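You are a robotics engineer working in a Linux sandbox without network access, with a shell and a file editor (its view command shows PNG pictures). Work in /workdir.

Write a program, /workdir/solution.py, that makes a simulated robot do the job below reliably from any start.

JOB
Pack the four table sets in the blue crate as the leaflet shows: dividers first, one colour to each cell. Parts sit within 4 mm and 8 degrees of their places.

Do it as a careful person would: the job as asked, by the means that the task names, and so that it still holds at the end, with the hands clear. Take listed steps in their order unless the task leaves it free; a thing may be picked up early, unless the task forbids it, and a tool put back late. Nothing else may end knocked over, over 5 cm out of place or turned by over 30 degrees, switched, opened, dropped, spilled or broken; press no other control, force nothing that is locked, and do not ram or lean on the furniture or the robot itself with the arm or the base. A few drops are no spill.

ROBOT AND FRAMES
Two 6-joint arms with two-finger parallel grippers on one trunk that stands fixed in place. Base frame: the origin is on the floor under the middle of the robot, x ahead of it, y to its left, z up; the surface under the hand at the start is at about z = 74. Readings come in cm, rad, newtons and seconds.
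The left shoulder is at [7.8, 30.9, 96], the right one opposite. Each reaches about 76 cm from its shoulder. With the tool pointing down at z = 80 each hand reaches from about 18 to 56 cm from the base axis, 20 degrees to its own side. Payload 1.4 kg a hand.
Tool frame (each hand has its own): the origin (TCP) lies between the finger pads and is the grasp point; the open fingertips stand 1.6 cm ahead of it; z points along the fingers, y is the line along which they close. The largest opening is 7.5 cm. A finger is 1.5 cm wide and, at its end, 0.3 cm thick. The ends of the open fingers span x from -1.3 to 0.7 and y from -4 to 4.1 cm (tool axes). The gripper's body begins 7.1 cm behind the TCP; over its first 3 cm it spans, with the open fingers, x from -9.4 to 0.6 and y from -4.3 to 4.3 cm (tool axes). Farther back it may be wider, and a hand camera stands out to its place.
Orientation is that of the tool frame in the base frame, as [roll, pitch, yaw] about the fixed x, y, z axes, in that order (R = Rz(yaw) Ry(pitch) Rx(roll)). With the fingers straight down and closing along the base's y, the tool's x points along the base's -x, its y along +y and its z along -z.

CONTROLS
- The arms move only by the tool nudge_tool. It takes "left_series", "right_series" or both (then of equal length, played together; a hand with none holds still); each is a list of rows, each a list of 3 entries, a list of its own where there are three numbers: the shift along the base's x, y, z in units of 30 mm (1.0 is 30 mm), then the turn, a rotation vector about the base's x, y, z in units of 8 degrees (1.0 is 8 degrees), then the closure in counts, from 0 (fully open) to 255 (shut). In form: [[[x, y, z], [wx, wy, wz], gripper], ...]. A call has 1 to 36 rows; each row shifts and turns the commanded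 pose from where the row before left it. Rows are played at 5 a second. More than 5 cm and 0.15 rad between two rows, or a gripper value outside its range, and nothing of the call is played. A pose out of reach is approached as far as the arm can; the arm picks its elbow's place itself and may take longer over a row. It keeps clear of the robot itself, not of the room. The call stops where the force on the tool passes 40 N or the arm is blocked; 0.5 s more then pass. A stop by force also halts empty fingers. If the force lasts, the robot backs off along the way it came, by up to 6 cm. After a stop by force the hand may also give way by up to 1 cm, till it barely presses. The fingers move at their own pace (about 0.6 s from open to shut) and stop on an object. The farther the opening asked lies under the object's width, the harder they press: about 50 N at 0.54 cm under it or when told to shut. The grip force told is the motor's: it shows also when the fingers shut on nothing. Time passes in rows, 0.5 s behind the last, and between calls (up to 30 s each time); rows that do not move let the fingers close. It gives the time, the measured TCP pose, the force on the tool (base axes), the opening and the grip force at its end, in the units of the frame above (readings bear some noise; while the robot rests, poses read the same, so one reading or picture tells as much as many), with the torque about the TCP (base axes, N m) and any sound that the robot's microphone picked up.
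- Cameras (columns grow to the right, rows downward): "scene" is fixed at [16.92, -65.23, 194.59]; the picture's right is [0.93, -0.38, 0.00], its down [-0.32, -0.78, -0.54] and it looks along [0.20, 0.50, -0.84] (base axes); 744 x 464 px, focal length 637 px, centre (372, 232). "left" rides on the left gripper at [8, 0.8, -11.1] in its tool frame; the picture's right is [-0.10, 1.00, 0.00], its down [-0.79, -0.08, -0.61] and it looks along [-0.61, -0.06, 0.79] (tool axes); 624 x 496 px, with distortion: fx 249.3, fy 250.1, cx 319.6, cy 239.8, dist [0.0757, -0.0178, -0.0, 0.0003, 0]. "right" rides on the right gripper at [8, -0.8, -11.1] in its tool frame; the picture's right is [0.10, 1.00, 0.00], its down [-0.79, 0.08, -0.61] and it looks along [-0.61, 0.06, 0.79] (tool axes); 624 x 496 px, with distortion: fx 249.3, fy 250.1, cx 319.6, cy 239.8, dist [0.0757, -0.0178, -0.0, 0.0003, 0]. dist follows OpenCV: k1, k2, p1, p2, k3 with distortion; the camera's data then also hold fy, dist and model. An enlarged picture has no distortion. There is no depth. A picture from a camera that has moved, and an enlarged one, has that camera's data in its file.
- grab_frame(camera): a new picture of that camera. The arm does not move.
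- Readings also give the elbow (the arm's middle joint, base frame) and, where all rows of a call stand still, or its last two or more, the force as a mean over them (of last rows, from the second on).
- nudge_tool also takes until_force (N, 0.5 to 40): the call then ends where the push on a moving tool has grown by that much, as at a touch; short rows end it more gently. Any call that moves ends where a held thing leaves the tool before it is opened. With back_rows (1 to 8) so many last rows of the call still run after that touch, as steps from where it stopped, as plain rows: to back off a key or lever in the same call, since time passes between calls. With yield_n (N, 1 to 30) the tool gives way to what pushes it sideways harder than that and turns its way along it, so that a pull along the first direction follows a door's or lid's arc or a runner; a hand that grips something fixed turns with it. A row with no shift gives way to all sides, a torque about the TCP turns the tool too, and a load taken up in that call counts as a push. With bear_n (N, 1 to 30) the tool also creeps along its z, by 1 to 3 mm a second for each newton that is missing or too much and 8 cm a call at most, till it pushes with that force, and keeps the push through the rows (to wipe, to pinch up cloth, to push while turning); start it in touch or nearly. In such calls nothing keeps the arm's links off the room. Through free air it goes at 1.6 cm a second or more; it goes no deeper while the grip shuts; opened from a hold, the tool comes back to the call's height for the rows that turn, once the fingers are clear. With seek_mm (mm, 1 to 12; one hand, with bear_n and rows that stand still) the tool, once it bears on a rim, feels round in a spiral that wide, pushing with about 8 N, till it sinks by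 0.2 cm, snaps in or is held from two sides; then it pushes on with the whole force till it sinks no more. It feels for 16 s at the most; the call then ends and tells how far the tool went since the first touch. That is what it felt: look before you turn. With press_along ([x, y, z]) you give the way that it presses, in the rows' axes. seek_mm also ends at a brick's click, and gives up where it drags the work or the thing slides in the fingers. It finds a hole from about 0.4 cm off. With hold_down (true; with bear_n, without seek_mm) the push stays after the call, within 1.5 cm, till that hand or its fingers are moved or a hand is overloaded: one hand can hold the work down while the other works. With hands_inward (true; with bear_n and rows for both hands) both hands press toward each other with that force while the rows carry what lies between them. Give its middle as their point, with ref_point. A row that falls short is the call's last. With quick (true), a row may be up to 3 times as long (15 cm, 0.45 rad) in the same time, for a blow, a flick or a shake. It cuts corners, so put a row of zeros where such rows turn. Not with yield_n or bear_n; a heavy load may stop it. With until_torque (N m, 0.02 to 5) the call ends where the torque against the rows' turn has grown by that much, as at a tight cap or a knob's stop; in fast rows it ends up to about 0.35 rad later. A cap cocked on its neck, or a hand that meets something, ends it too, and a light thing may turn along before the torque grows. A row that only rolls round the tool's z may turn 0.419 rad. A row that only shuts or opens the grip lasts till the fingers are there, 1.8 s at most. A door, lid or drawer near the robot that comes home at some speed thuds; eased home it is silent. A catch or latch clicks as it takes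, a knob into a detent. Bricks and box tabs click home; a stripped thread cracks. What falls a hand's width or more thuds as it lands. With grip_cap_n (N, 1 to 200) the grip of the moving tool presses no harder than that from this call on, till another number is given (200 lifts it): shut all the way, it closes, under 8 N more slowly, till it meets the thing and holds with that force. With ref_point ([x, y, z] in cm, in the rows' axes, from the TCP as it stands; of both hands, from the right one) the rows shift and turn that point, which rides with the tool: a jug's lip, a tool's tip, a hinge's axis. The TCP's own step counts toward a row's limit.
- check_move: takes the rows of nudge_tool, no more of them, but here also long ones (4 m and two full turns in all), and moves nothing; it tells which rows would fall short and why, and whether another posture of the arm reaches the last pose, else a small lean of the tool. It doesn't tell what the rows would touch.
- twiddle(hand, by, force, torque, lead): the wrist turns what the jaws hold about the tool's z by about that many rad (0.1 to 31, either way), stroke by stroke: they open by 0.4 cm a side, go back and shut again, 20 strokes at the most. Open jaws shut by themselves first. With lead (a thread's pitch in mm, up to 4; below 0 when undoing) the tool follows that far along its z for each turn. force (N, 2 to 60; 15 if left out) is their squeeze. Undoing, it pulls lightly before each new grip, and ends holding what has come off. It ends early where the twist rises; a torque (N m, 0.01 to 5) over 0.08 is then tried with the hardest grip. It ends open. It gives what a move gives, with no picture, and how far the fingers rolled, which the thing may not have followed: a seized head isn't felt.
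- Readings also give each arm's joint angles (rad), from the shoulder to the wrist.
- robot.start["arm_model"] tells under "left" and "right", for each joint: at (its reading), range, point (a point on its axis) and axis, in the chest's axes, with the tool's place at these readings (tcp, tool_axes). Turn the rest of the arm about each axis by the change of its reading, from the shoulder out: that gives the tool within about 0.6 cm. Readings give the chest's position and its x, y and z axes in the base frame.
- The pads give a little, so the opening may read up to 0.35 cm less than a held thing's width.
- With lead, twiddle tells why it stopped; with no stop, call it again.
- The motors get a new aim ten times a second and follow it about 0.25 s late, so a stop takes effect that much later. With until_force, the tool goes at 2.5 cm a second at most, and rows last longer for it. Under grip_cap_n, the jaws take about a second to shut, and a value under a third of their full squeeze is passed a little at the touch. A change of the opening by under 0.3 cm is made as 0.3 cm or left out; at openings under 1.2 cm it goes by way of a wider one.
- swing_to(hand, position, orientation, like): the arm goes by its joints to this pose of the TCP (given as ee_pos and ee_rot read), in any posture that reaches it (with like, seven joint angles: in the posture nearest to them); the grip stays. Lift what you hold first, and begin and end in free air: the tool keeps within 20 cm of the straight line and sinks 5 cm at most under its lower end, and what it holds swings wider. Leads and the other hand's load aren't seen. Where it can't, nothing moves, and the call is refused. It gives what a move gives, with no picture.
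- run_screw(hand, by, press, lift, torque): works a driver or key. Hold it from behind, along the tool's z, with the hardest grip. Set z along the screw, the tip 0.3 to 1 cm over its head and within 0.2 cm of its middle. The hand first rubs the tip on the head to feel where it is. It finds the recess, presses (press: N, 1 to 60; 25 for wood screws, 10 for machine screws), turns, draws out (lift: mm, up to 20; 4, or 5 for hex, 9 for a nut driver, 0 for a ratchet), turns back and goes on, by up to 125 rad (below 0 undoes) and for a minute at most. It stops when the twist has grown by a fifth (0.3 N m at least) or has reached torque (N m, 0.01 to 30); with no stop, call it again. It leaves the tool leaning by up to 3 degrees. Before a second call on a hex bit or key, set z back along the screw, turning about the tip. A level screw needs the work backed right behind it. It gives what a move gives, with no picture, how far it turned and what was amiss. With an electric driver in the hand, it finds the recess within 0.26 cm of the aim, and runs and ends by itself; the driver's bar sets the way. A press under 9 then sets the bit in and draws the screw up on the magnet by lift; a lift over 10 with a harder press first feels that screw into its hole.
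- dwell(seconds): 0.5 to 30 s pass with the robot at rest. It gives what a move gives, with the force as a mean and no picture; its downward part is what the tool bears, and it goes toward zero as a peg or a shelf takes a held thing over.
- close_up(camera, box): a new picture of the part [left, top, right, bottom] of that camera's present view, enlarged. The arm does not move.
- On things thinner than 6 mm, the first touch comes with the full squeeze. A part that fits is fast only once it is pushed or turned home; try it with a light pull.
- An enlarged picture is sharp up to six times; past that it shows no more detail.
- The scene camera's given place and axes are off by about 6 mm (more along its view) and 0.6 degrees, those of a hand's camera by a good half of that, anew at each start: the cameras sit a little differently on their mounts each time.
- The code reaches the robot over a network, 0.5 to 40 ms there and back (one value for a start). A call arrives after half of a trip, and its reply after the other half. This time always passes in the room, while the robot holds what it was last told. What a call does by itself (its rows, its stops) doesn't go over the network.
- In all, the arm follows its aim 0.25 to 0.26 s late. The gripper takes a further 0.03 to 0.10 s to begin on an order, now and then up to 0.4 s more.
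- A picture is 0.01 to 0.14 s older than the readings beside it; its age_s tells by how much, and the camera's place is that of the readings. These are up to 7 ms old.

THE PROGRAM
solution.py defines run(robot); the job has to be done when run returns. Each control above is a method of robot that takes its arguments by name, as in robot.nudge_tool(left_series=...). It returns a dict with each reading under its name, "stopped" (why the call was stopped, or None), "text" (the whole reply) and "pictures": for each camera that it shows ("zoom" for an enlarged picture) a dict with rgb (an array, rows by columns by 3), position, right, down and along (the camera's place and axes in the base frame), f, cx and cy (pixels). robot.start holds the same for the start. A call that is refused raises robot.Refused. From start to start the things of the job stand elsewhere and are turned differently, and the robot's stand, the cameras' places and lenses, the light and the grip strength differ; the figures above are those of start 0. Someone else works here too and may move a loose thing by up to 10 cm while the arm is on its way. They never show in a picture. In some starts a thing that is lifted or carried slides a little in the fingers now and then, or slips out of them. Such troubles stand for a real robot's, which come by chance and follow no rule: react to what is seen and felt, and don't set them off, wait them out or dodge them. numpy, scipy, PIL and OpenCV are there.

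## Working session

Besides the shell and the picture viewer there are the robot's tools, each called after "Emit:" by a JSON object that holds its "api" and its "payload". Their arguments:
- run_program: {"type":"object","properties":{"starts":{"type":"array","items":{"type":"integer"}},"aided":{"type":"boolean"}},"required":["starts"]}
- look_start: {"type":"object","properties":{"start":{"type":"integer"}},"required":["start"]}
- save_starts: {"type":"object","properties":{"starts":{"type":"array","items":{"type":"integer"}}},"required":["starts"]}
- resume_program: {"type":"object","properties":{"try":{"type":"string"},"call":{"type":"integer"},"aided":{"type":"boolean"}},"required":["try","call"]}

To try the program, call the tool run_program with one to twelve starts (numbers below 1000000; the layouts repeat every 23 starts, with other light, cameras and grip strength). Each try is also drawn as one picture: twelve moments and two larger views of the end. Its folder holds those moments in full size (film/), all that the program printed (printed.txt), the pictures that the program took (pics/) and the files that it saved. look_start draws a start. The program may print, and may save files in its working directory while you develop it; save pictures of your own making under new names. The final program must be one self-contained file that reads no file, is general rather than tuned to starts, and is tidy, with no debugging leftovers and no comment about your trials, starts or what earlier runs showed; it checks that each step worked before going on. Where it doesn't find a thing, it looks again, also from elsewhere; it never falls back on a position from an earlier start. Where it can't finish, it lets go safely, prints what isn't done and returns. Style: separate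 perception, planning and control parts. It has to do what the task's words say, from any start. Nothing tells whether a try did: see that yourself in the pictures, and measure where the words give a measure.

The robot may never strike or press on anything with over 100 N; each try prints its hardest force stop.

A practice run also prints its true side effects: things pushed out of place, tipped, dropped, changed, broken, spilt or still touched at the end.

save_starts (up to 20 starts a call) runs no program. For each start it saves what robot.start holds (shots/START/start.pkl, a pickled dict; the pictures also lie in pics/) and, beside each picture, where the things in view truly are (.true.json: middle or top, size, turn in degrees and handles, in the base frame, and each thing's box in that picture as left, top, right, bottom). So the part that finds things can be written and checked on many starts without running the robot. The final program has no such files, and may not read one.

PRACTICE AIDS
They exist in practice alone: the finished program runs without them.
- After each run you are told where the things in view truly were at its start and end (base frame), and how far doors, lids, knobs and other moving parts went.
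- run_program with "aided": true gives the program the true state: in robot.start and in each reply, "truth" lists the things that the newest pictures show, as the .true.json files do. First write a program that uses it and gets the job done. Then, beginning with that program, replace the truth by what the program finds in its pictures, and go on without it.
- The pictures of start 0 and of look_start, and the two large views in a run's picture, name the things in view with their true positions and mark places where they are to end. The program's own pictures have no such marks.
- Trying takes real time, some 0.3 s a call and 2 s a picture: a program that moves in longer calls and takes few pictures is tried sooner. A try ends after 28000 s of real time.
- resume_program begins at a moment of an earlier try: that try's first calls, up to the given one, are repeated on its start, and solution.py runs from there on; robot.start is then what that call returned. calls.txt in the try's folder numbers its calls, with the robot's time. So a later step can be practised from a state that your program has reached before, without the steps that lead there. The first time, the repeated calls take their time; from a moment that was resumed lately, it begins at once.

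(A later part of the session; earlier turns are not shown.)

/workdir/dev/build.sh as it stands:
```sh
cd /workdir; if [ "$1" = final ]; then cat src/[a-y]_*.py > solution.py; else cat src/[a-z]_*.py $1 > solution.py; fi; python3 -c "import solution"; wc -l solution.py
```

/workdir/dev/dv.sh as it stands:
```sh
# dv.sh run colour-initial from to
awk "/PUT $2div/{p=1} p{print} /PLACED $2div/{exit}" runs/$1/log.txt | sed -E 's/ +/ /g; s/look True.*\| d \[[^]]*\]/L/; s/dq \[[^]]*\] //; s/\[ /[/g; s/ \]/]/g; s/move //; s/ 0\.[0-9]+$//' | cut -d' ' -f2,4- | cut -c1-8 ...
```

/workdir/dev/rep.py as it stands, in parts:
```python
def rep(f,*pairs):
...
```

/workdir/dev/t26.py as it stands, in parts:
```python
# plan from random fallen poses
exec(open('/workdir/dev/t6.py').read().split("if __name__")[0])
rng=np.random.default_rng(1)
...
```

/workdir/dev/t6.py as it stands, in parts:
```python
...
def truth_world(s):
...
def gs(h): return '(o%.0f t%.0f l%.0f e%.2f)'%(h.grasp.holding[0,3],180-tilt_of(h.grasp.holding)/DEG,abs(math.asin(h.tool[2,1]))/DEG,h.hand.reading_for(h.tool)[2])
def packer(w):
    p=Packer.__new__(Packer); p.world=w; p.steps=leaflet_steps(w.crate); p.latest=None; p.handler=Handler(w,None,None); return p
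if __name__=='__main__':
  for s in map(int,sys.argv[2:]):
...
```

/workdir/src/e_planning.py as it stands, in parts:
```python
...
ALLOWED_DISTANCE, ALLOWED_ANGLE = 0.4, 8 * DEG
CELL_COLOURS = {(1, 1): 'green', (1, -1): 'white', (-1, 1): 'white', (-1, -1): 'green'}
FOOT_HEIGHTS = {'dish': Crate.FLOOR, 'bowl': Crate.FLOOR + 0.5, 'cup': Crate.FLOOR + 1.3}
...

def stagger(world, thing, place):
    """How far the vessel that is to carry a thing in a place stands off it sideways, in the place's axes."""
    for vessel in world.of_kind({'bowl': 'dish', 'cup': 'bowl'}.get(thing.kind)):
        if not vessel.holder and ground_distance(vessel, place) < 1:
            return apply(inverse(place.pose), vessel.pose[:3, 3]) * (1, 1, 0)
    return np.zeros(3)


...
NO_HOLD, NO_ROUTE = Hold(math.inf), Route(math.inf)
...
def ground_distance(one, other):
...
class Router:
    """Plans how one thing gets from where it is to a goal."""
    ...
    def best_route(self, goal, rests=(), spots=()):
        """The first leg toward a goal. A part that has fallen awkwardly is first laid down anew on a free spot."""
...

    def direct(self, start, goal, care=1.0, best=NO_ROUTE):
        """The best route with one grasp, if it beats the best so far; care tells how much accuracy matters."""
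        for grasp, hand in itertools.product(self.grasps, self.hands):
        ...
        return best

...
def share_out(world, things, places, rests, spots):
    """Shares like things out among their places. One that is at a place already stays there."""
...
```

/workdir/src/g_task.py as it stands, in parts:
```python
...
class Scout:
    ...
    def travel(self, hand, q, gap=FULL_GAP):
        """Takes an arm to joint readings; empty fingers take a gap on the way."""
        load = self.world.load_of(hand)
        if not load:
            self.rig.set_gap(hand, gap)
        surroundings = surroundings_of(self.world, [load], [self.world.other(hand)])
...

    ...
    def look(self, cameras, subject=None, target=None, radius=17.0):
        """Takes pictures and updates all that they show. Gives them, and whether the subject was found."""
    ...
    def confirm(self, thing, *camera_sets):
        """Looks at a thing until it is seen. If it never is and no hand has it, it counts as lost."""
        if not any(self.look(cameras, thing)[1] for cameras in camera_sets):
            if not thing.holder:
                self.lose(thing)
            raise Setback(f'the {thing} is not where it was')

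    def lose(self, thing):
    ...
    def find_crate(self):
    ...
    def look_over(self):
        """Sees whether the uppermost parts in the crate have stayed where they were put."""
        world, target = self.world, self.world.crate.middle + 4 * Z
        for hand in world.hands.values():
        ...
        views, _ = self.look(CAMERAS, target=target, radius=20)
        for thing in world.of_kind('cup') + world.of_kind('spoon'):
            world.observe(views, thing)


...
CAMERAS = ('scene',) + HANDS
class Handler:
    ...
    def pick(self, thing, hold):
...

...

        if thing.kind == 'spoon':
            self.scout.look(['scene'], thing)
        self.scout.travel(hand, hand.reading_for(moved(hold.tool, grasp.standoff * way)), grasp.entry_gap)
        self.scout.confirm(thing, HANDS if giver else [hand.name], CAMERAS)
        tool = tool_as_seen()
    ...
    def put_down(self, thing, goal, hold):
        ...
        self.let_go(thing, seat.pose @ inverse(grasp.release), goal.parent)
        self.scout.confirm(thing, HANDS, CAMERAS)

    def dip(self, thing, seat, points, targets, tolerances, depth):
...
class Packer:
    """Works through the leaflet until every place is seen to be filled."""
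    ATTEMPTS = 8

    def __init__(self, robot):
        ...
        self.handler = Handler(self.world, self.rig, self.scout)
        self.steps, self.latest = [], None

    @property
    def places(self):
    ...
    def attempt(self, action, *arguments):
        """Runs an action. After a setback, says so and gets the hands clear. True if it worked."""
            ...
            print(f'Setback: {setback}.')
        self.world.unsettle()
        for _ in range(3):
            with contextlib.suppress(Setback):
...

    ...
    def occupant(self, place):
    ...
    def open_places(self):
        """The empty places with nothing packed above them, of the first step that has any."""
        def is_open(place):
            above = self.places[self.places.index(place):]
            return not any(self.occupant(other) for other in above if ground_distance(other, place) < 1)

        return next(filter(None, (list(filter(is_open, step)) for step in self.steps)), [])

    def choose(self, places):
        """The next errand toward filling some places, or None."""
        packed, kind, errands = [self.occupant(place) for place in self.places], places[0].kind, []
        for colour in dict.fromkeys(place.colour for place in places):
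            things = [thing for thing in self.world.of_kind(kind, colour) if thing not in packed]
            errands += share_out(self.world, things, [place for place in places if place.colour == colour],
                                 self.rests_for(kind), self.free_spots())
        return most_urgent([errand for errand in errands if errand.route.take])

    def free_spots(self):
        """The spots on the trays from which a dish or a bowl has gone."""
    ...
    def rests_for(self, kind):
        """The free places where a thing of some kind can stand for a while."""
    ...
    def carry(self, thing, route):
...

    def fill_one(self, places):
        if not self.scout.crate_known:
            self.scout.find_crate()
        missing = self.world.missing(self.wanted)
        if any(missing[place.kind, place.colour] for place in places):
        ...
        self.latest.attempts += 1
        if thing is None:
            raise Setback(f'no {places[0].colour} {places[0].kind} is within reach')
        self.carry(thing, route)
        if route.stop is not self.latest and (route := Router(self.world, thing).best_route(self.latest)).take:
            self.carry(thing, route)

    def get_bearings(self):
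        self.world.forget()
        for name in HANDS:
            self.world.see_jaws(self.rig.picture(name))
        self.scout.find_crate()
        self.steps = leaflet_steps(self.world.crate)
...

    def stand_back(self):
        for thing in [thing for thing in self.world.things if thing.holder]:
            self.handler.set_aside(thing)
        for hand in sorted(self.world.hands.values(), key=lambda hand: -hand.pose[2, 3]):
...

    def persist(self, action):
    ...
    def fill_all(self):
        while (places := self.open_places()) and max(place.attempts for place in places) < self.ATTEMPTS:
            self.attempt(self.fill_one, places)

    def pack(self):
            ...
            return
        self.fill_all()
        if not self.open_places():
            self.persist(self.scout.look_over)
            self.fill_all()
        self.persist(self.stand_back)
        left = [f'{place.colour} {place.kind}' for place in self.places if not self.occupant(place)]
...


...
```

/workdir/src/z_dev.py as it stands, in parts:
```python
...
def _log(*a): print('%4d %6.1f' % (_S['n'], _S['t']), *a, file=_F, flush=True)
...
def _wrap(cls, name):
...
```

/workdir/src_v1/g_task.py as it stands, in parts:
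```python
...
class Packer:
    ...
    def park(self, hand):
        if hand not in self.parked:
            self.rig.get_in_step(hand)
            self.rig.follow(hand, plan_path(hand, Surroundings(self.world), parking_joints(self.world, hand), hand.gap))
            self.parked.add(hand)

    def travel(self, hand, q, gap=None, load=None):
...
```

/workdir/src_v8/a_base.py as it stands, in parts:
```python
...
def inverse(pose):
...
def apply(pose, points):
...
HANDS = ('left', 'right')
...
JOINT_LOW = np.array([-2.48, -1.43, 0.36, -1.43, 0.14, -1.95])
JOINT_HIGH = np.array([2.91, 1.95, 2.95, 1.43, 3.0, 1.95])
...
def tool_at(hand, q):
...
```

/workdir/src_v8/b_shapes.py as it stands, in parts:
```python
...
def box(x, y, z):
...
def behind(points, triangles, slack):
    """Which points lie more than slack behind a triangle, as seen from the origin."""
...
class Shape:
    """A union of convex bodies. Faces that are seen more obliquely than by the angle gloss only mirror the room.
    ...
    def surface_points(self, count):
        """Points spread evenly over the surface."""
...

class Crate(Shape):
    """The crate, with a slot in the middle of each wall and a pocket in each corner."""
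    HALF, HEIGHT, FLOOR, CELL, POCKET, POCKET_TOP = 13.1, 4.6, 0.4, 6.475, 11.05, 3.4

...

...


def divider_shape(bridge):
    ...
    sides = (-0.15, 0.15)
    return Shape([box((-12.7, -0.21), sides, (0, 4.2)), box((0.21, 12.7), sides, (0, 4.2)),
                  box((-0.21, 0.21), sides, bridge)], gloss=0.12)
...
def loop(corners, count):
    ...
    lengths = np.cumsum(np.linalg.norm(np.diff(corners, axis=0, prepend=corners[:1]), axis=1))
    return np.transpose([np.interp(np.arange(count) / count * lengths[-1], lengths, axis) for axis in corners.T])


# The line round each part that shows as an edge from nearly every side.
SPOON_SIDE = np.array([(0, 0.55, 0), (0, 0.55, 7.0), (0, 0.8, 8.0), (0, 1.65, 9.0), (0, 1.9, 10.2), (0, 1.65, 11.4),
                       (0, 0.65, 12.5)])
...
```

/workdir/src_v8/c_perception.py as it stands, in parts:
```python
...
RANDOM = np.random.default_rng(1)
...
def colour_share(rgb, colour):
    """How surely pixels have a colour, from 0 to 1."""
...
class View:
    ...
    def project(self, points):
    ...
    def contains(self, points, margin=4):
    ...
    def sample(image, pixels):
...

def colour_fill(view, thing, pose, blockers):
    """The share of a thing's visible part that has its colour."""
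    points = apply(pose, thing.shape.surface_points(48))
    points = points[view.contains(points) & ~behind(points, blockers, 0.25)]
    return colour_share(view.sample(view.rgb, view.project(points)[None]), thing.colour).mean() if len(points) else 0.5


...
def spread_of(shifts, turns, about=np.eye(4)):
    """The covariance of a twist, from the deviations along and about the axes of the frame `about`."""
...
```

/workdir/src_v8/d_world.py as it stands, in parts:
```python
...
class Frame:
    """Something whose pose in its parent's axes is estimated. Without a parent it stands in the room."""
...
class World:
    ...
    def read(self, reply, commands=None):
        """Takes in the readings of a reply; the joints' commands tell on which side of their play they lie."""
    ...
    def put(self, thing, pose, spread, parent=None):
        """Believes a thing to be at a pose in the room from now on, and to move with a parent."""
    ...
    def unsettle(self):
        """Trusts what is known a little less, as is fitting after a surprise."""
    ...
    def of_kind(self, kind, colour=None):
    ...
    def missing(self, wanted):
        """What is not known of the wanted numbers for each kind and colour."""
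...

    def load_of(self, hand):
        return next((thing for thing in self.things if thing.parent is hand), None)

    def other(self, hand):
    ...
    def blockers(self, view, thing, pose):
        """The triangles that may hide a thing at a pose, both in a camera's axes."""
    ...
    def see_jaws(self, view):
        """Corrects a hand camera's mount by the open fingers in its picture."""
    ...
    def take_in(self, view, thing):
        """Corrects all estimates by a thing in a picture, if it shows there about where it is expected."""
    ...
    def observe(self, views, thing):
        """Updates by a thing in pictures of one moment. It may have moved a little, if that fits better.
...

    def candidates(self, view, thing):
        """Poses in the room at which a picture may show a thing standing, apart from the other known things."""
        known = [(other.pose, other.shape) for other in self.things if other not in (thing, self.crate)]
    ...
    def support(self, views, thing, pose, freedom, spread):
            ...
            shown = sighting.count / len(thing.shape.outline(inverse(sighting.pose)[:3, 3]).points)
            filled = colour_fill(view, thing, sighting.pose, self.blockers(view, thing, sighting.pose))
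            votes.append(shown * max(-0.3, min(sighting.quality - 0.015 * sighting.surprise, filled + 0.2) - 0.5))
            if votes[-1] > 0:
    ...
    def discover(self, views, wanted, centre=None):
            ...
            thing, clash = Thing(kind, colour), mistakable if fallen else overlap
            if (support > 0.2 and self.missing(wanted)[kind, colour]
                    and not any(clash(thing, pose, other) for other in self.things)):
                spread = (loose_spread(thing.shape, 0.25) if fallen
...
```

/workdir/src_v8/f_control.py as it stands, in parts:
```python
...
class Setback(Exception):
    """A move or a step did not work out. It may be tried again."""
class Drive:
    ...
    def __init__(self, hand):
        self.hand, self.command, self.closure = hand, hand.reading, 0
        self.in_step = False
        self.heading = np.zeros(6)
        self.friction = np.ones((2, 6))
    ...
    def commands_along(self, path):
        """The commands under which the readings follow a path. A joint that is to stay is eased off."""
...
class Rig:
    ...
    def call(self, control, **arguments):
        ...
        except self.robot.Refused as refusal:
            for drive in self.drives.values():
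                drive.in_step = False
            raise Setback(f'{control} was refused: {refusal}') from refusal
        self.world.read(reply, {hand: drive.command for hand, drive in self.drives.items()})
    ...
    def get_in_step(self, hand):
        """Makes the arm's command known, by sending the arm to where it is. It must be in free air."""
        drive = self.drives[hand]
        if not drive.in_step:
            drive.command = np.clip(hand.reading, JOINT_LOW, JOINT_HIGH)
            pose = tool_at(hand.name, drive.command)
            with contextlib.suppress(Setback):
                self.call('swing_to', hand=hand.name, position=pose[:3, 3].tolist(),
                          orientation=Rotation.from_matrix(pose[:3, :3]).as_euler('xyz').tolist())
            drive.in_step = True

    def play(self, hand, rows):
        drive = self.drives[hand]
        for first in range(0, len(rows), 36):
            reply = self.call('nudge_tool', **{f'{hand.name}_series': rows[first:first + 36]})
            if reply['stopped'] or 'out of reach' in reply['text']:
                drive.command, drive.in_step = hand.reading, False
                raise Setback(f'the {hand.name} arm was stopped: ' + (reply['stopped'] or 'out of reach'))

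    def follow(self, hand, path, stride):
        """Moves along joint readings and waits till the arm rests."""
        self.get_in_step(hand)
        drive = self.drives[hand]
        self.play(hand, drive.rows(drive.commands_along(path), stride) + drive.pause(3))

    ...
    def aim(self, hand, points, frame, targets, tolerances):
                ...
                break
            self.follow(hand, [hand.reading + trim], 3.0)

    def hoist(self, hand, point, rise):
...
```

View /tmp/m.png

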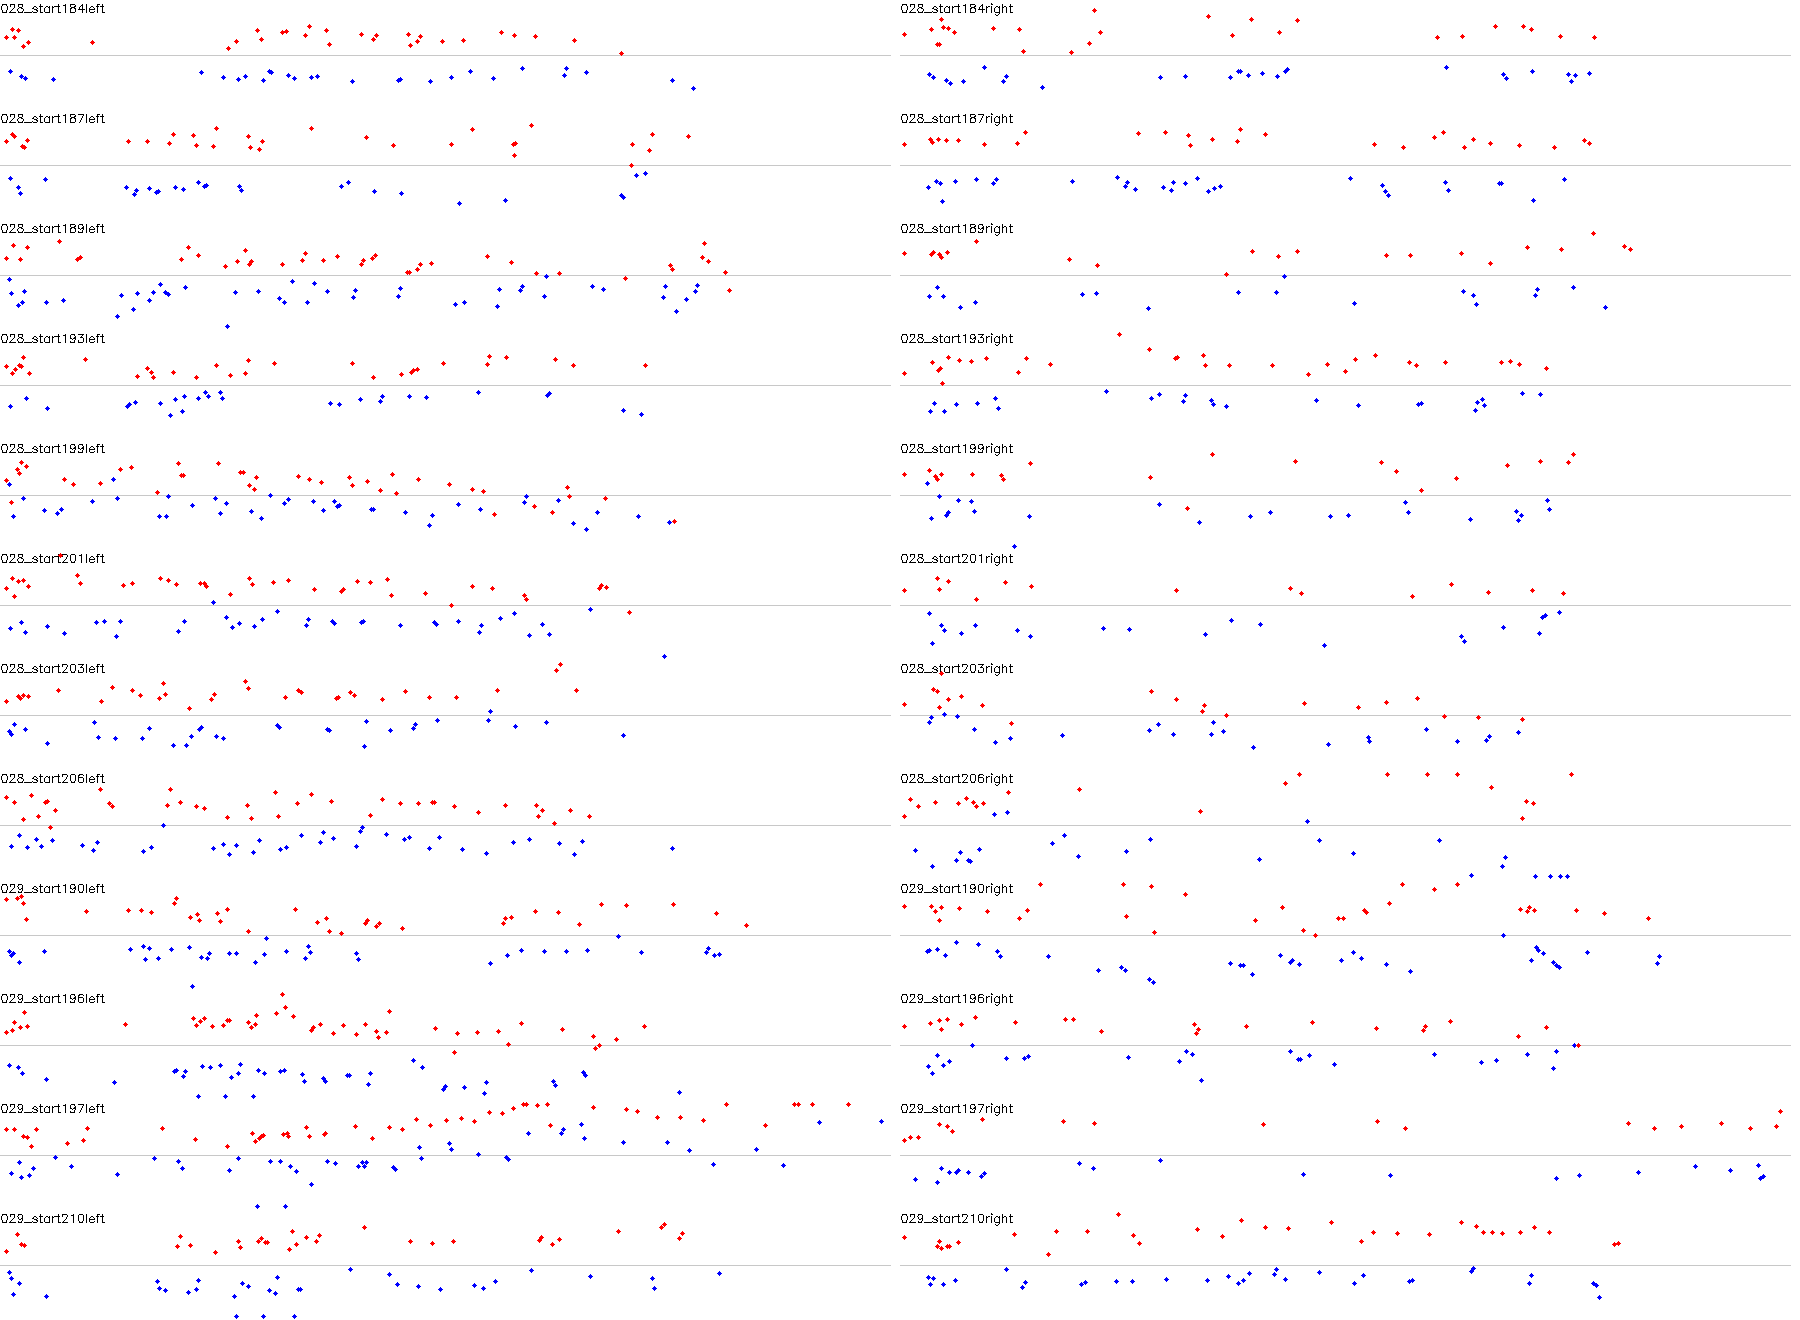

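```bash
cd /workdir; cp -r src src_v9; cat > /tmp/e.py <<'EOF'
exec(open('/workdir/dev/rep.py').read())
rep('f_control.py',
'''        self.in_step = False
        self.heading''','''        self.heading''',
'''            for drive in self.drives.values():
                drive.in_step = False
''','',
'''        """Makes the arm's command known, by sending the arm to where it is. It must be in free air."""
        drive = self.drives[hand]
        if not drive.in_step:
            drive.command = np.clip(hand.reading, JOINT_LOW, JOINT_HIGH)
            pose = tool_at(hand.name, drive.command)
            with contextlib.suppress(Setback):
                self.call('swing_to', hand=hand.name, position=pose[:3, 3].tolist(),
                          orientation=Rotation.from_matrix(pose[:3, :3]).as_euler('xyz').tolist())
            drive.in_step = True
''','''        """Makes the arm's command known anew, by sending the arm to where it is. Rows only add to that command."""
        command = np.clip(hand.reading, JOINT_LOW, JOINT_HIGH)
        pose = tool_at(hand.name, command)
        with contextlib.suppress(Setback):
            self.call('swing_to', hand=hand.name, position=pose[:3, 3].tolist(),
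                      orientation=Rotation.from_matrix(pose[:3, :3]).as_euler('xyz').tolist())
            self.drives[hand].command = command
''',
'''        drive = self.drives[hand]
        for first in range(0, len(rows), 36):
            reply = self.call('nudge_tool', **{f'{hand.name}_series': rows[first:first + 36]})
            if reply['stopped'] or 'out of reach' in reply['text']:
                drive.command, drive.in_step = hand.reading, False
                raise Setback(f'the {hand.name} arm was stopped: ' + (reply['stopped'] or 'out of reach'))
''','''        for first in range(0, len(rows), 36):
            reply = self.call('nudge_tool', **{f'{hand.name}_series': rows[first:first + 36]})
            if reply['stopped']:
                for drive in self.drives.values():
                    drive.command = drive.hand.reading
                raise Setback(reply['stopped'])
            if 'out of reach' in reply['text']:
                raise Setback(f'the {hand.name} arm has fallen short')
''',
'''        self.get_in_step(hand)
        drive = self.drives[hand]
        self.play(hand, drive.rows(drive.commands_along(path)''','''        drive = self.drives[hand]
        self.play(hand, drive.rows(drive.commands_along(path)''',
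'''        self.get_in_step(hand)
        drive = self.drives[hand]
        easing''','''        drive = self.drives[hand]
        easing''',
'''            self.follow(hand, [hand.reading + trim], 3.0)
''','''            self.follow(hand, [trimmed := hand.reading + trim], 3.0)
            self.expect(hand, trimmed, 1.0)
''')
rep('b_shapes.py',
'''class Crate(Shape):
''','''class Walls(Shape):
    """Thin upright walls. Their cloud also covers their upper faces, so that no grasp is planned astride one."""

    def __init__(self, pieces, gloss=0.0):
        super().__init__(pieces, gloss=gloss)
        top = self.cloud[self.cloud[:, 2] > self.corners[:, 2].max() - 0.01]
        self.cloud = np.concatenate([self.cloud, top - 0.9 * Z, top - 1.8 * Z])


class Crate(Walls):
''',
'''    return Shape([box((-12.7, -0.21)''','''    return Walls([box((-12.7, -0.21)''',
'''corners.T])



''','''corners.T])


''')
rep('c_perception.py',
'''def colour_fill(view, thing, pose, blockers):
    """The share of a thing's visible part that has its colour."""
    points = apply(pose, thing.shape.surface_points(48))
    points = points[view.contains(points) & ~behind(points, blockers, 0.25)]
    return colour_share(view.sample(view.rgb, view.project(points)[None]), thing.colour).mean() if len(points) else 0.5
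''','''def surface_colours(view, thing, pose, blockers):
    """The colours at points spread over a thing's visible part."""
    points = apply(pose, thing.shape.surface_points(48))
    return view.sample(view.rgb, view.project(points)[None])[0, view.contains(points) & ~behind(points, blockers, 0.25)]
''')
rep('d_world.py',
'''            filled = colour_fill(view, thing, sighting.pose, self.blockers(view, thing, sighting.pose))
''','''            colours = surface_colours(view, thing, sighting.pose, self.blockers(view, thing, sighting.pose))
            filled = colour_share(colours, thing.colour).mean() if len(colours) else 0.5
''',
'''    def candidates(self, view, thing):
        """Poses in the room at which a picture may show a thing standing''','''    def miscoloured(self, views, thing):
        """Whether pictures show, in a thing's place, its like from a set of the other colour."""
        colours = []
        for view in views:
            pose = inverse(view.pose) @ thing.pose
            colours.extend(surface_colours(view, thing, pose, self.blockers(view, thing, pose)))
        if len(colours) < 30:
            return False
        green = colour_share(np.array(colours), 'green').mean()
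        return green < 0.05 if thing.colour == 'green' else green > 0.3

    def candidates(self, view, thing):
        """Poses in the room at which a picture may show a thing standing''',
'''            if (support > 0.2 and self.missing(wanted)[kind, colour]
''','''            if (support > 0.2 and self.missing(wanted)[kind, colour] and math.dist(pose[:3, 3], self.crate.middle) < 68
''')
rep('g_task.py',
'''        """Looks at a thing until it is seen. If it never is and no hand has it, it counts as lost."""
        if not any(self.look(cameras, thing)[1] for cameras in camera_sets):
            if not thing.holder:
                self.lose(thing)
            raise Setback(f'the {thing} is not where it was')
''','''        """Gives the first pictures that show a thing. If none does and no hand has it, it counts as lost."""
        for cameras in camera_sets:
            views, seen = self.look(cameras, thing)
            if seen and not self.world.miscoloured(views, thing):
                return views
        if not thing.holder:
            self.lose(thing)
        raise Setback(f'the {thing} is not where it was')
''',
'''        """Sees whether the uppermost parts in the crate have stayed where they were put."""
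''','''        """Sees whether the table sets have stayed where they were put."""
''',
'''        for thing in world.of_kind('cup') + world.of_kind('spoon'):
            world.observe(views, thing)
''','''        for kind in ('spoon', 'cup', 'bowl', 'dish'):
            for thing in world.of_kind(kind):
                world.observe(views, thing)
''',
'''            self.scout.look(['scene'], thing)
''','''            self.scout.look(['scene'], thing)
        rig.get_in_step(hand)
''',
'''        self.scout.confirm(thing, HANDS, CAMERAS)
''','''        views = self.scout.confirm(thing, HANDS, CAMERAS)
        for vessel in stack_at(self.world, goal)[1:]:
            self.world.observe(views, vessel)
''',
'''            load = self.world.load_of(hand)
            if not load and hand.grip_force > 10:
''','''            self.rig.get_in_step(hand)
            load = self.world.load_of(hand)
            if not load and hand.grip_force > 10:
''',
'''        """The empty places with nothing packed above them, of the first step that has any."""
        def is_open(place):
            above = self.places[self.places.index(place):]
            return not any(self.occupant(other) for other in above if ground_distance(other, place) < 1)

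        return next(filter(None, (list(filter(is_open, step)) for step in self.steps)), [])
''','''        """The empty places of the first step that has any. If the upper divider is home, so is the lower."""
        steps = self.steps[2:] if self.occupant(self.places[1]) else self.steps
        return next(filter(None, ([place for place in step if not self.occupant(place)] for step in steps)), [])

    def unpacked(self, kind, colour=None):
        packed = [self.occupant(place) for place in self.places]
        return [thing for thing in self.world.of_kind(kind, colour) if thing not in packed]
''',
'''        packed, kind, errands = [self.occupant(place) for place in self.places], places[0].kind, []
        for colour in dict.fromkeys(place.colour for place in places):
            things = [thing for thing in self.world.of_kind(kind, colour) if thing not in packed]
            errands += share_out(self.world, things, [place for place in places if place.colour == colour],
                                 self.rests_for(kind), self.free_spots())
''','''        kind, errands = places[0].kind, []
        for colour in dict.fromkeys(place.colour for place in places):
            errands += share_out(self.world, self.unpacked(kind, colour),
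                                 [place for place in places if place.colour == colour],
                                 self.rests_for(kind), self.free_spots())
''',
'''    def fill_one(self, places):
        if not self.scout.crate_known:
            self.scout.find_crate()
''','''    def uncover(self, places):
        """Moves parts of later steps out of the hands and off some places, onto free spots."""
        held = [thing for thing in self.world.things if thing.holder]
        for thing in held + [vessel for place in places for vessel in stack_at(self.world, place)]:
            if ORDER.index(thing.kind) > ORDER.index(places[0].kind):
                route = Router(self.world, thing).to_any(self.free_spots())
                if not route.take:
                    raise Setback(f'the {thing} is in the way')
                self.carry(thing, route)

    def fill_one(self, places):
        if not self.scout.crate_known:
            self.scout.find_crate()
        self.uncover(places)
''',
'''        if thing is None:
            raise''','''        if thing is None:
            for doubtful in self.unpacked(places[0].kind):
                if not doubtful.holder:
                    self.scout.lose(doubtful)
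            raise''',
'''        for name in HANDS:
            self.world.see_jaws(self.rig.picture(name))
''','''        for name, hand in self.world.hands.items():
            self.world.see_jaws(self.rig.picture(name))
            self.rig.get_in_step(hand)
''')
rep('e_planning.py',
'''CELL_COLOURS = {''','''ORDER = 'divider', 'dish', 'bowl', 'cup', 'spoon'
CELL_COLOURS = {''',
'''def stagger(world, thing, place):
    """How far the vessel that is to carry a thing in a place stands off it sideways, in the place's axes."""
    for vessel in world.of_kind({'bowl': 'dish', 'cup': 'bowl'}.get(thing.kind)):
        if not vessel.holder and ground_distance(vessel, place) < 1:
            return apply(inverse(place.pose), vessel.pose[:3, 3]) * (1, 1, 0)
    return np.zeros(3)
''','''def stack_at(world, place):
    """The vessels that stand at a place, from the top down."""
    return [vessel for kind in reversed(FOOT_HEIGHTS) for vessel in world.of_kind(kind)
            if not vessel.holder and ground_distance(vessel, place) < 3]


def stagger(world, thing, place):
    """How far the vessel that is to carry a thing in a place stands off it sideways, in the place's axes."""
    return next((apply(inverse(place.pose), vessel.pose[:3, 3]) * (1, 1, 0) for vessel in stack_at(world, place)
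                 if ORDER.index(vessel.kind) < ORDER.index(thing.kind)), np.zeros(3))
''',
'''    def direct(self, start, goal, care=1.0, best=NO_ROUTE):
''','''    def to_any(self, spots):
        """The easiest route to one of some spots."""
        return functools.reduce(lambda best, spot: self.direct(self.thing, spot, 0.1, best), spots, NO_ROUTE)

    def direct(self, start, goal, care=1.0, best=NO_ROUTE):
''')
EOF
python3 /tmp/e.py; sh dev/build.sh; grep -n in_step src/*.py dev/x*.py | cut -c1-120; sed -n '/^class Thing/,/^class /p' src/d_world.py
```

```text
2703 solution.py
src/f_control.py:94:    def get_in_step(self, hand):
dev/x4.py:10:        p.rig.drives[h].in_step = False
class Thing(Frame):
    def __init__(self, kind, colour, shape=None):
        super().__init__()
        self.kind, self.colour = kind, colour
        self.shape = shape or SHAPES.get(kind) or DIVIDERS[colour]
        self.round = isinstance(self.shape, Vessel)
        self.painted = self.round and colour == 'white'
        self.grasp, self.conviction = None, math.inf

    @property
    def holder(self):
        return self.parent if isinstance(self.parent, Hand) else None

    @property
    def in_crate(self):
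        return isinstance(self.parent, Thing)

    @property
    def upright(self):
        return tilt_of(self.pose) < 12 * DEG

    @property
    def middle(self):
        return apply(self.pose, self.shape.middle)

    @property
    def slack_pose(self):
        """The pose in which to take it. A spoon must be plumb to leave its pocket, and level to leave the table."""
        pose = self.pose
        if self.kind != 'spoon' or self.holder:
            return pose
        if not self.upright:
            return pose @ turn('z', math.atan(pose[2, 1] / pose[2, 0]) if abs(pose[2, 0]) > 0.85 else 0)
        return shift(*apply(pose, 1.5 * Z) - 1.5 * Z) @ turn('z', math.atan2(pose[1, 0], pose[0, 0]))

    def outline(self, eye):
        """The edges by which it is told. The rim of a held cup lies in the hand's shadow, and is not enough."""
        outline = self.shape.outline(eye)
        return joined([outline, self.shape.silhouette(eye)]) if self.kind == 'cup' and self.holder else outline

    def __str__(self):
        return f'{self.colour} {self.kind}'


class OpenJaws(Shape):Traceback (most recent call last):
  File "/tmp/e.py", line 52, in <module>
    rep('b_shapes.py',
    ~~~^^^^^^^^^^^^^^^
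    '''class Crate(Shape):
    ^^^^^^^^^^^^^^^^^^^^^^
    ...<18 lines>...
    
    
    ''')
    ^^^^
  File "<string>", line 4, in rep
AssertionError: (0, 'corners.T])\n\n\n\n')
```

```bash
cd /workdir; python3 - <<'EOF'
s=open('/tmp/e.py').read()
s=s[:s.index("rep('f_control.py'")]+s[s.index("rep('b_shapes.py'"):]
a=s.index(",\n'''corners.T])"); b=s.index("rep('c_perception.py'")
s=s[:a]+")\n"+s[b:]
exec(s)
rep('g_task.py',
'''        """The empty places of the first step that has any. If the upper divider is home, so is the lower."""
        steps = self.steps[2:] if self.occupant(self.places[1]) else self.steps
        return''','''        """The empty places for a part in hand, or else of the first step that has any.

        If the upper divider is home, so is the lower."""
        held = [thing.kind for thing in self.world.loads]
        steps = self.steps[2:] if self.occupant(self.places[1]) else self.steps
        steps = sorted(steps, key=lambda step: step[0].kind not in held)
        return''',
'''        """Moves parts of later steps out of the hands and off some places, onto free spots."""
        held = [thing for thing in self.world.things if thing.holder]
        for thing in held + [vessel for place in places for vessel in stack_at(self.world, place)]:
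            if ORDER.index(thing.kind) > ORDER.index(places[0].kind):
                route = Router(self.world, thing).to_any(self.free_spots())
                if not route.take:
                    raise Setback(f'the {thing} is in the way')
                self.carry(thing, route)
''','''        """Moves the vessels of later steps off a place, onto free spots."""
        for vessel in stack_at(self.world, place):
            if ORDER.index(vessel.kind) > ORDER.index(place.kind):
                route = Router(self.world, vessel).to_any(self.free_spots())
                if not route.take:
                    raise Setback(f'the {vessel} is in the way')
                self.carry(vessel, route)
''',
'def uncover(self, places)','def uncover(self, place)',
'''        self.uncover(places)
''','''        for place in places:
            self.uncover(place)
''',
'''        for thing in [thing for thing in self.world.things if thing.holder]:
''','''        for thing in self.world.loads:
''',
'''        while (places := self.open_places()) and max(place.attempts for place in places) < self.ATTEMPTS:
            self.attempt(self.fill_one, places)
''','''        """Fills places until a look over the crate shows none empty, or until trying has become hopeless."""
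        while (places := self.open_places()) and self.setbacks < self.SETBACKS:
            if max(place.attempts for place in places) >= self.ATTEMPTS:
                break
            self.attempt(self.fill_one, places)
            if not self.open_places():
                self.persist(self.scout.look_over)
''',
'''        self.fill_all()
        if not self.open_places():
            self.persist(self.scout.look_over)
            self.fill_all()
''','''        self.fill_all()
''',
'''    ATTEMPTS = 8
''','''    ATTEMPTS, SETBACKS = 8, 25
''',
'''        self.steps, self.latest = [], None
''','''        self.steps, self.latest, self.setbacks = [], None, 0
''',
'''        self.world.unsettle()
''','''        self.setbacks += 1
        self.world.unsettle()
''')
rep('d_world.py',
'''    def load_of(self, hand):
        return next((thing for thing in self.things if thing.parent is hand), None)
''','''    @property
    def loads(self):
        return [thing for thing in self.things if thing.holder]

    def load_of(self, hand):
        return next((thing for thing in self.loads if thing.holder is hand), None)
''')
EOF
sed -i '/in_step/d' dev/x4.py; sh dev/build.sh
cat > dev/t44.py <<'EOF'
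# plans for re-picking dishes in their cells, and for unstacking
src=open('/workdir/dev/t6.py').read(); exec(src[:src.index("if __name__")])
for s in map(int,sys.argv[1:]):
    w=truth_world(s); p=packer(w); out=''
    for step in p.steps:
        for g in step:
            t=p.unpacked(g.kind,g.colour)[0]; p.handler.vacated.append((t.kind,Frame(t.pose))); w.put(t,g.pose,spread_of(.1,.01),w.crate)
        if g.kind=='dish':
            for g in step:
                c=Router(w,p.occupant(g)).best_route(g,p.rests_for('dish'))
                out+=' XXX' if not c.take else ' %s%.1f+%.1f%s%s'%(c.take.hand.name[0],c.take.cost,c.put.cost,gs(c.take),'' if c.stop is g else '>')
    out+=' | cups'
    for g in p.steps[4]:
        c=Router(w,p.occupant(g)).to_any(p.free_spots()); out+=' %.1f'%c.cost
    print(s,out,flush=True)
EOF
for s in 1 3 7 16 2 18; do python3 dev/t44.py $s & python3 dev/t6.py dis,bow,div $s & done; wait
```

```text
2767 solution.py
16  l4.0+0.2(o1 t38 l7 e1.31) l4.0+0.2(o-1 t38 l7 e1.27) l2.9+0.2(o1 t38 l7 e1.42) l4.0+0.2(o-1 t38 l7 e2.03) | cups 1.0 1.0 0.6 0.6
7  l4.0+0.2(o1 t38 l7 e1.64) l4.0+0.2(o-1 t38 l7 e1.60) l2.9+0.2(o1 t38 l7 e1.73) l4.0+0.2(o-1 t38 l7 e2.25) | cups 0.6 0.6 0.6 0.6
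1  l3.3+0.2(o1 t38 l7 e1.20) l4.0+0.2(o-1 t38 l7 e1.88) l2.9+0.2(o1 t38 l7 e1.99) l4.0+0.2(o-1 t38 l7 e2.46) | cups 0.6 0.6 0.6 0.6
2  l4.0+0.2(o1 t38 l7 e1.25) l5.9+0.2(o-1 t38 l7 e0.87) l3.0+0.2(o1 t38 l7 e1.13) l4.0+0.2(o-1 t38 l7 e1.68) | cups 0.9 1.2 0.6 0.6
18 [40 12]  dR0.6(o-3 t22 l0 e1.26) dR0.8(o-3 t22 l2 e1.07) dL0.1 dL0.1 dL0.1 dL0.1 bR0.0 bL0.0 bL0.0 bR0.0 19s
3 [40  7]  dR0.2(o-3 t8 l0 e1.32) dR0.6(o-3 t8 l2 e1.15) dL0.1 dL0.1 dL0.1 dL0.1 bR0.0 bL0.0 bL0.0 bR0.0 19s
3  l4.0+0.2(o1 t38 l7 e1.90) r4.0+0.2(o-1 t38 l7 e1.37) r2.9+0.2(o1 t38 l7 e1.36) l3.7+0.2(o-1 t38 l7 e1.16) | cups 0.6 0.6 0.6 0.6
18  l3.9+0.2(o1 t38 l7 e1.25) l4.0+0.2(o-1 t38 l7 e1.81) l2.9+0.2(o1 t38 l7 e1.94) l3.3+0.2(o-1 t38 l7 e1.40) | cups 0.6 0.6 0.6 0.6
1 [44 27]  dR1.8H(o-10 t45 l0 e0.97)(o-6 t8 l0 e1.77) dR3.1H(o-10 t45 l7 e0.92)(o-6 t8 l0 e2.01) dL0.1 dL0.1 dL0.1 dL0.1 bL0.0 bL0.0 bL0.0 bL0.0 22s
2 [51  7]  dR7.1(o-3 t35 l10 e0.82) dR10.9(o-3 t35 l18 e0.80) dL0.2 dL0.1 dL0.1 dL0.1 bR0.0>L0.0 bL0.4 bR0.0 bR0.0 24s
7 [50 27]  dR6.8H(o-10 t45 l7 e0.74)(o-6 t8 l0 e1.47) dR10.3H(o-10 t45 l15 e0.67)(o-6 t8 l0 e1.75) dL0.1 dL0.1 dL0.1 dL0.1 bL0.0 bL0.0 bL0.0 bL0.0 24s
16 [54 27]  dR5.1H(o-10 t45 l5 e0.79)(o-6 t8 l0 e1.09) dR7.4H(o-10 t45 l12 e0.73)(o-6 t8 l0 e1.45) dL0.1 dL0.1 dL0.1 dL0.1 bL0.0 bL0.0 bL0.0 bL0.0 24s
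```

```bash
cd /workdir; cat > dev/t45.py <<'EOF'
# false alarms of the colour check and of the look at vessels underneath
exec(open('/workdir/dev/rp.py').read())
import re
from multiprocessing import Pool
def job(run):
    L=open('/workdir/runs/'+run+'/log.txt').read().split('\n'); out=run+':'
    for i,l in enumerate(L):
        if ' PLACED ' not in l and 'look_over' not in l: continue
        n=int(l.split()[0]); w,V,(t,_)=load(run,'w%03d'%n); w.observe(V,w.crate)
        for o,v in itertools.product(w.things,V):
            if o not in (t,w.crate): w.take_in(v,o)
        w.observe(V,t)
        if w.miscoloured(V,t): out+=f' MISCOLOURED {t} {n}'
        for o in (stack_at(w,t)[1:] if ' PLACED ' in l else w.of_kind('bowl')+w.of_kind('dish')):
            b=o.local; r=w.observe(V,o); d=10*np.linalg.norm(apply(o.local,o.shape.middle)-apply(b,o.shape.middle))
            if d>0.9 or r is False: out+=' %d:%s%s %.1f %s'%(n,o.colour[0],o.kind,d,r)
    return out
print(*Pool(8).map(job,[r.split('/')[-1] for a in sys.argv[1:] for r in sorted(glob.glob('/workdir/runs/'+a))]),sep='\n')
EOF
python3 dev/t45.py '025_*' '028_*' '029_*'
cat > dev/x5.py <<'EOF'
_MAXSB = 12
_BAD = {}
@_wrap(Packer, 'sits_well')
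def _(o, p, t, place):
    if t.kind == 'dish' and place is p.latest and place.attempts < 2 and p.places.index(place) != 3: return False
    if _BAD.get(place) == place.attempts: return False
    return o(p, t, place)
@_wrap(Packer, 'fill_one')
def _(o, p, *a):
    o(p, *a)
    if not _BAD and not p.open_places():
        for q in (p.places[3], p.places[6 + int(RANDOM.choice([0, 2, 3]))]): _BAD[q] = q.attempts
        _log('TEXT UNSTACKING')
EOF
sh dev/build.sh dev/x5.py
```

```text
025_start145:
025_start149:
025_start156:
025_start159:
028_start184:
028_start187:
028_start189:
028_start193:
028_start199:
028_start201:
028_start203:
028_start206: 670:gdish 2.2 True
029_start190: MISCOLOURED green spoon 672 MISCOLOURED green spoon 703 MISCOLOURED green spoon 744 MISCOLOURED white spoon 776
029_start196:
029_start197: 583:wbowl 10.3 True 625:wbowl 9.0 True 655:wbowl 7.2 True 879:wbowl 7.3 True
029_start200:
029_start208:
029_start210:
2780 solution.py
```

```bash
cd /workdir; for a in "029_start197 y" "029_start200 y" "029_start210 y" "029_start196 y" "029_start196 r" "029_start208 y" "029_start190 r"; do echo "== $a"; sh dev/dv.sh $a 1 200 | grep " L " | awk '{gsub(/[][]/,""); printf "%s(%s %s %s|%s %s %s) ", $1,$3,$4,$5,$6,$7,$8}'; echo; done
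```

```text
== 029_start197 y
86(-0.2 -12.98 2.34|0.1 12.42 2.26) 90(-0.16 -12.91 2.11|-0.13 12.44 0.55) 99(0.03 -12.8 0.82|-0.13 12.56 -0.65) 103(-0.1 -12.77 0.68|-0.08 12.57 -1.08) 116(0.1 -13.38 0.41|-0.13 11.75 -3.26) 120(0.02 -12.79 2.3|-0.09 12.54 0.42) 127(0.03 -12.81 1.55|0.26 12.55 0.09) 131(-0.17 -13. 2.27|0.02 12.33 0.49) 138(-0.07 -12.78 0.91|-0.08 12.58 -0.6) 142(-0.17 -12.79 0.75|-0.07 12.55 -0.98) 153(-0.12 -12.86 -0.68|-0.07 12.49 -2.35) 157(-0.05 -12.81 -3.94|-0.03 12.59 -4.16) 161(0.06 -12.68 -4.12|0.02 12.72 -4.24) 
== 029_start200 y
77(-0.19 -12.8 2.02|0.05 12.59 2.42) 81(-0.12 -12.83 2.26|-0.06 12.52 0.62) 86(-0.05 -12.81 0.94|-0.03 12.54 -0.71) 90(-0.1 -12.67 0.68|0.02 12.68 -0.93) 100(0.18 -12.89 0.22|-0.05 12.37 -2.47) 104(0.14 -12.68 0.93|0.03 12.66 -0.79) 114(-0.14 -12.78 -0.97|-0.02 12.56 -2.78) 118(-0.02 -12.76 -3.94|0. 12.64 -4.09) 122(-0.02 -12.66 -4.13|0.03 12.74 -4.25) 
== 029_start210 y
57(0.16 12.89 3.31|0.15 -12.51 2.86) 61(-0.32 12.79 1.99|-0.15 -12.55 0.29) 67(0.13 12.84 1.7|0.16 -12.5 0.03) 71(-0.19 12.59 1.7|-0.18 -12.77 0.28) 83(-0.19 12.75 0.84|-0.08 -12.61 -0.56) 87(-0.14 12.65 0.28|-0.02 -12.71 -1.22) 95(0.04 12.8 0.22|0.01 -12.55 -1.42) 99(-0.06 12.61 0.27|-0.02 -12.74 -1.28) 105(-0.1 12.73 -1.01|-0.02 -12.63 -2.45) 109(0.09 12.62 -4.15|0.08 -12.78 -4.12) 113(0.02 12.7 -4.17|0.08 -12.7 -4.2) 
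== 029_start196 y
74(-0.09 12.06 1.43|-0.38 -13.33 1.91) 78(-0.51 12.97 1.78|-0.43 -12.38 0.25) 86(0.31 12.63 1.08|0.2 -12.74 -0.03) 90(-0.28 12.83 1.79|-0.16 -12.52 0.22) 96(-0.11 12.68 0.65|-0.02 -12.69 -0.62) 100(-0.04 12.6 0.22|0.01 -12.75 -1.37) 105(-0.06 12.69 -0.44|-0.01 -12.64 -2.2) 109(0.04 12.71 -3.91|0.04 -12.68 -4.22) 113(0.09 12.69 -4.21|0.05 -12.71 -4.19) 
== 029_start196 r
127(12.7 -0.17 1.34|-12.7 -0.01 1.75) 131(12.19 0.11 2.04|-13.19 -0.11 0.93) 140(12.67 0.11 2.1|-12.66 0. 0.21) 144(12.54 0.08 1.75|-12.82 0.05 0.23) 154(12.86 0.02 1.54|-12.45 0.08 -0.61) 158(12.58 0.06 0.75|-12.76 0.07 -0.89) 164(12.62 0.04 -0.64|-12.72 0.12 -2.36) 168(12.76 -0.01 -3.84|-12.64 0.06 -4.09) 172(12.69 -0.01 -4.1|-12.71 0.05 -4.3) 
== 029_start208 y
78(-0.04 -12.76 2.11|0.09 12.64 1.95) 82(-0.2 -12.81 2.03|-0.13 12.53 0.29) 91(-0.07 -12.76 0.91|-0.01 12.59 -0.78) 95(-0.07 -12.63 0.31|-0.01 12.73 -1.24) 101(-0.01 -12.77 -0.59|0.05 12.57 -2.26) 105(0.01 -12.67 -4.11|0.07 12.73 -4.26) 109(0.04 -12.68 -4.14|0.08 12.72 -4.24) 
== 029_start190 r
99(12.94 -0.08 2.49|-12.46 -0.12 2.57) 103(12.84 -0.15 1.7|-12.52 -0.12 0.29) 108(12.82 -0.05 0.75|-12.55 0.01 -0.54) 112(12.62 -0.02 0.29|-12.74 0.03 -1.17) 118(12.67 0.08 -0.56|-12.69 0.06 -2.03) 122(12.68 0.03 -4.12|-12.72 0.04 -4.21) 126(12.72 0.01 -4.18|-12.68 0.03 -4.21) 
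```

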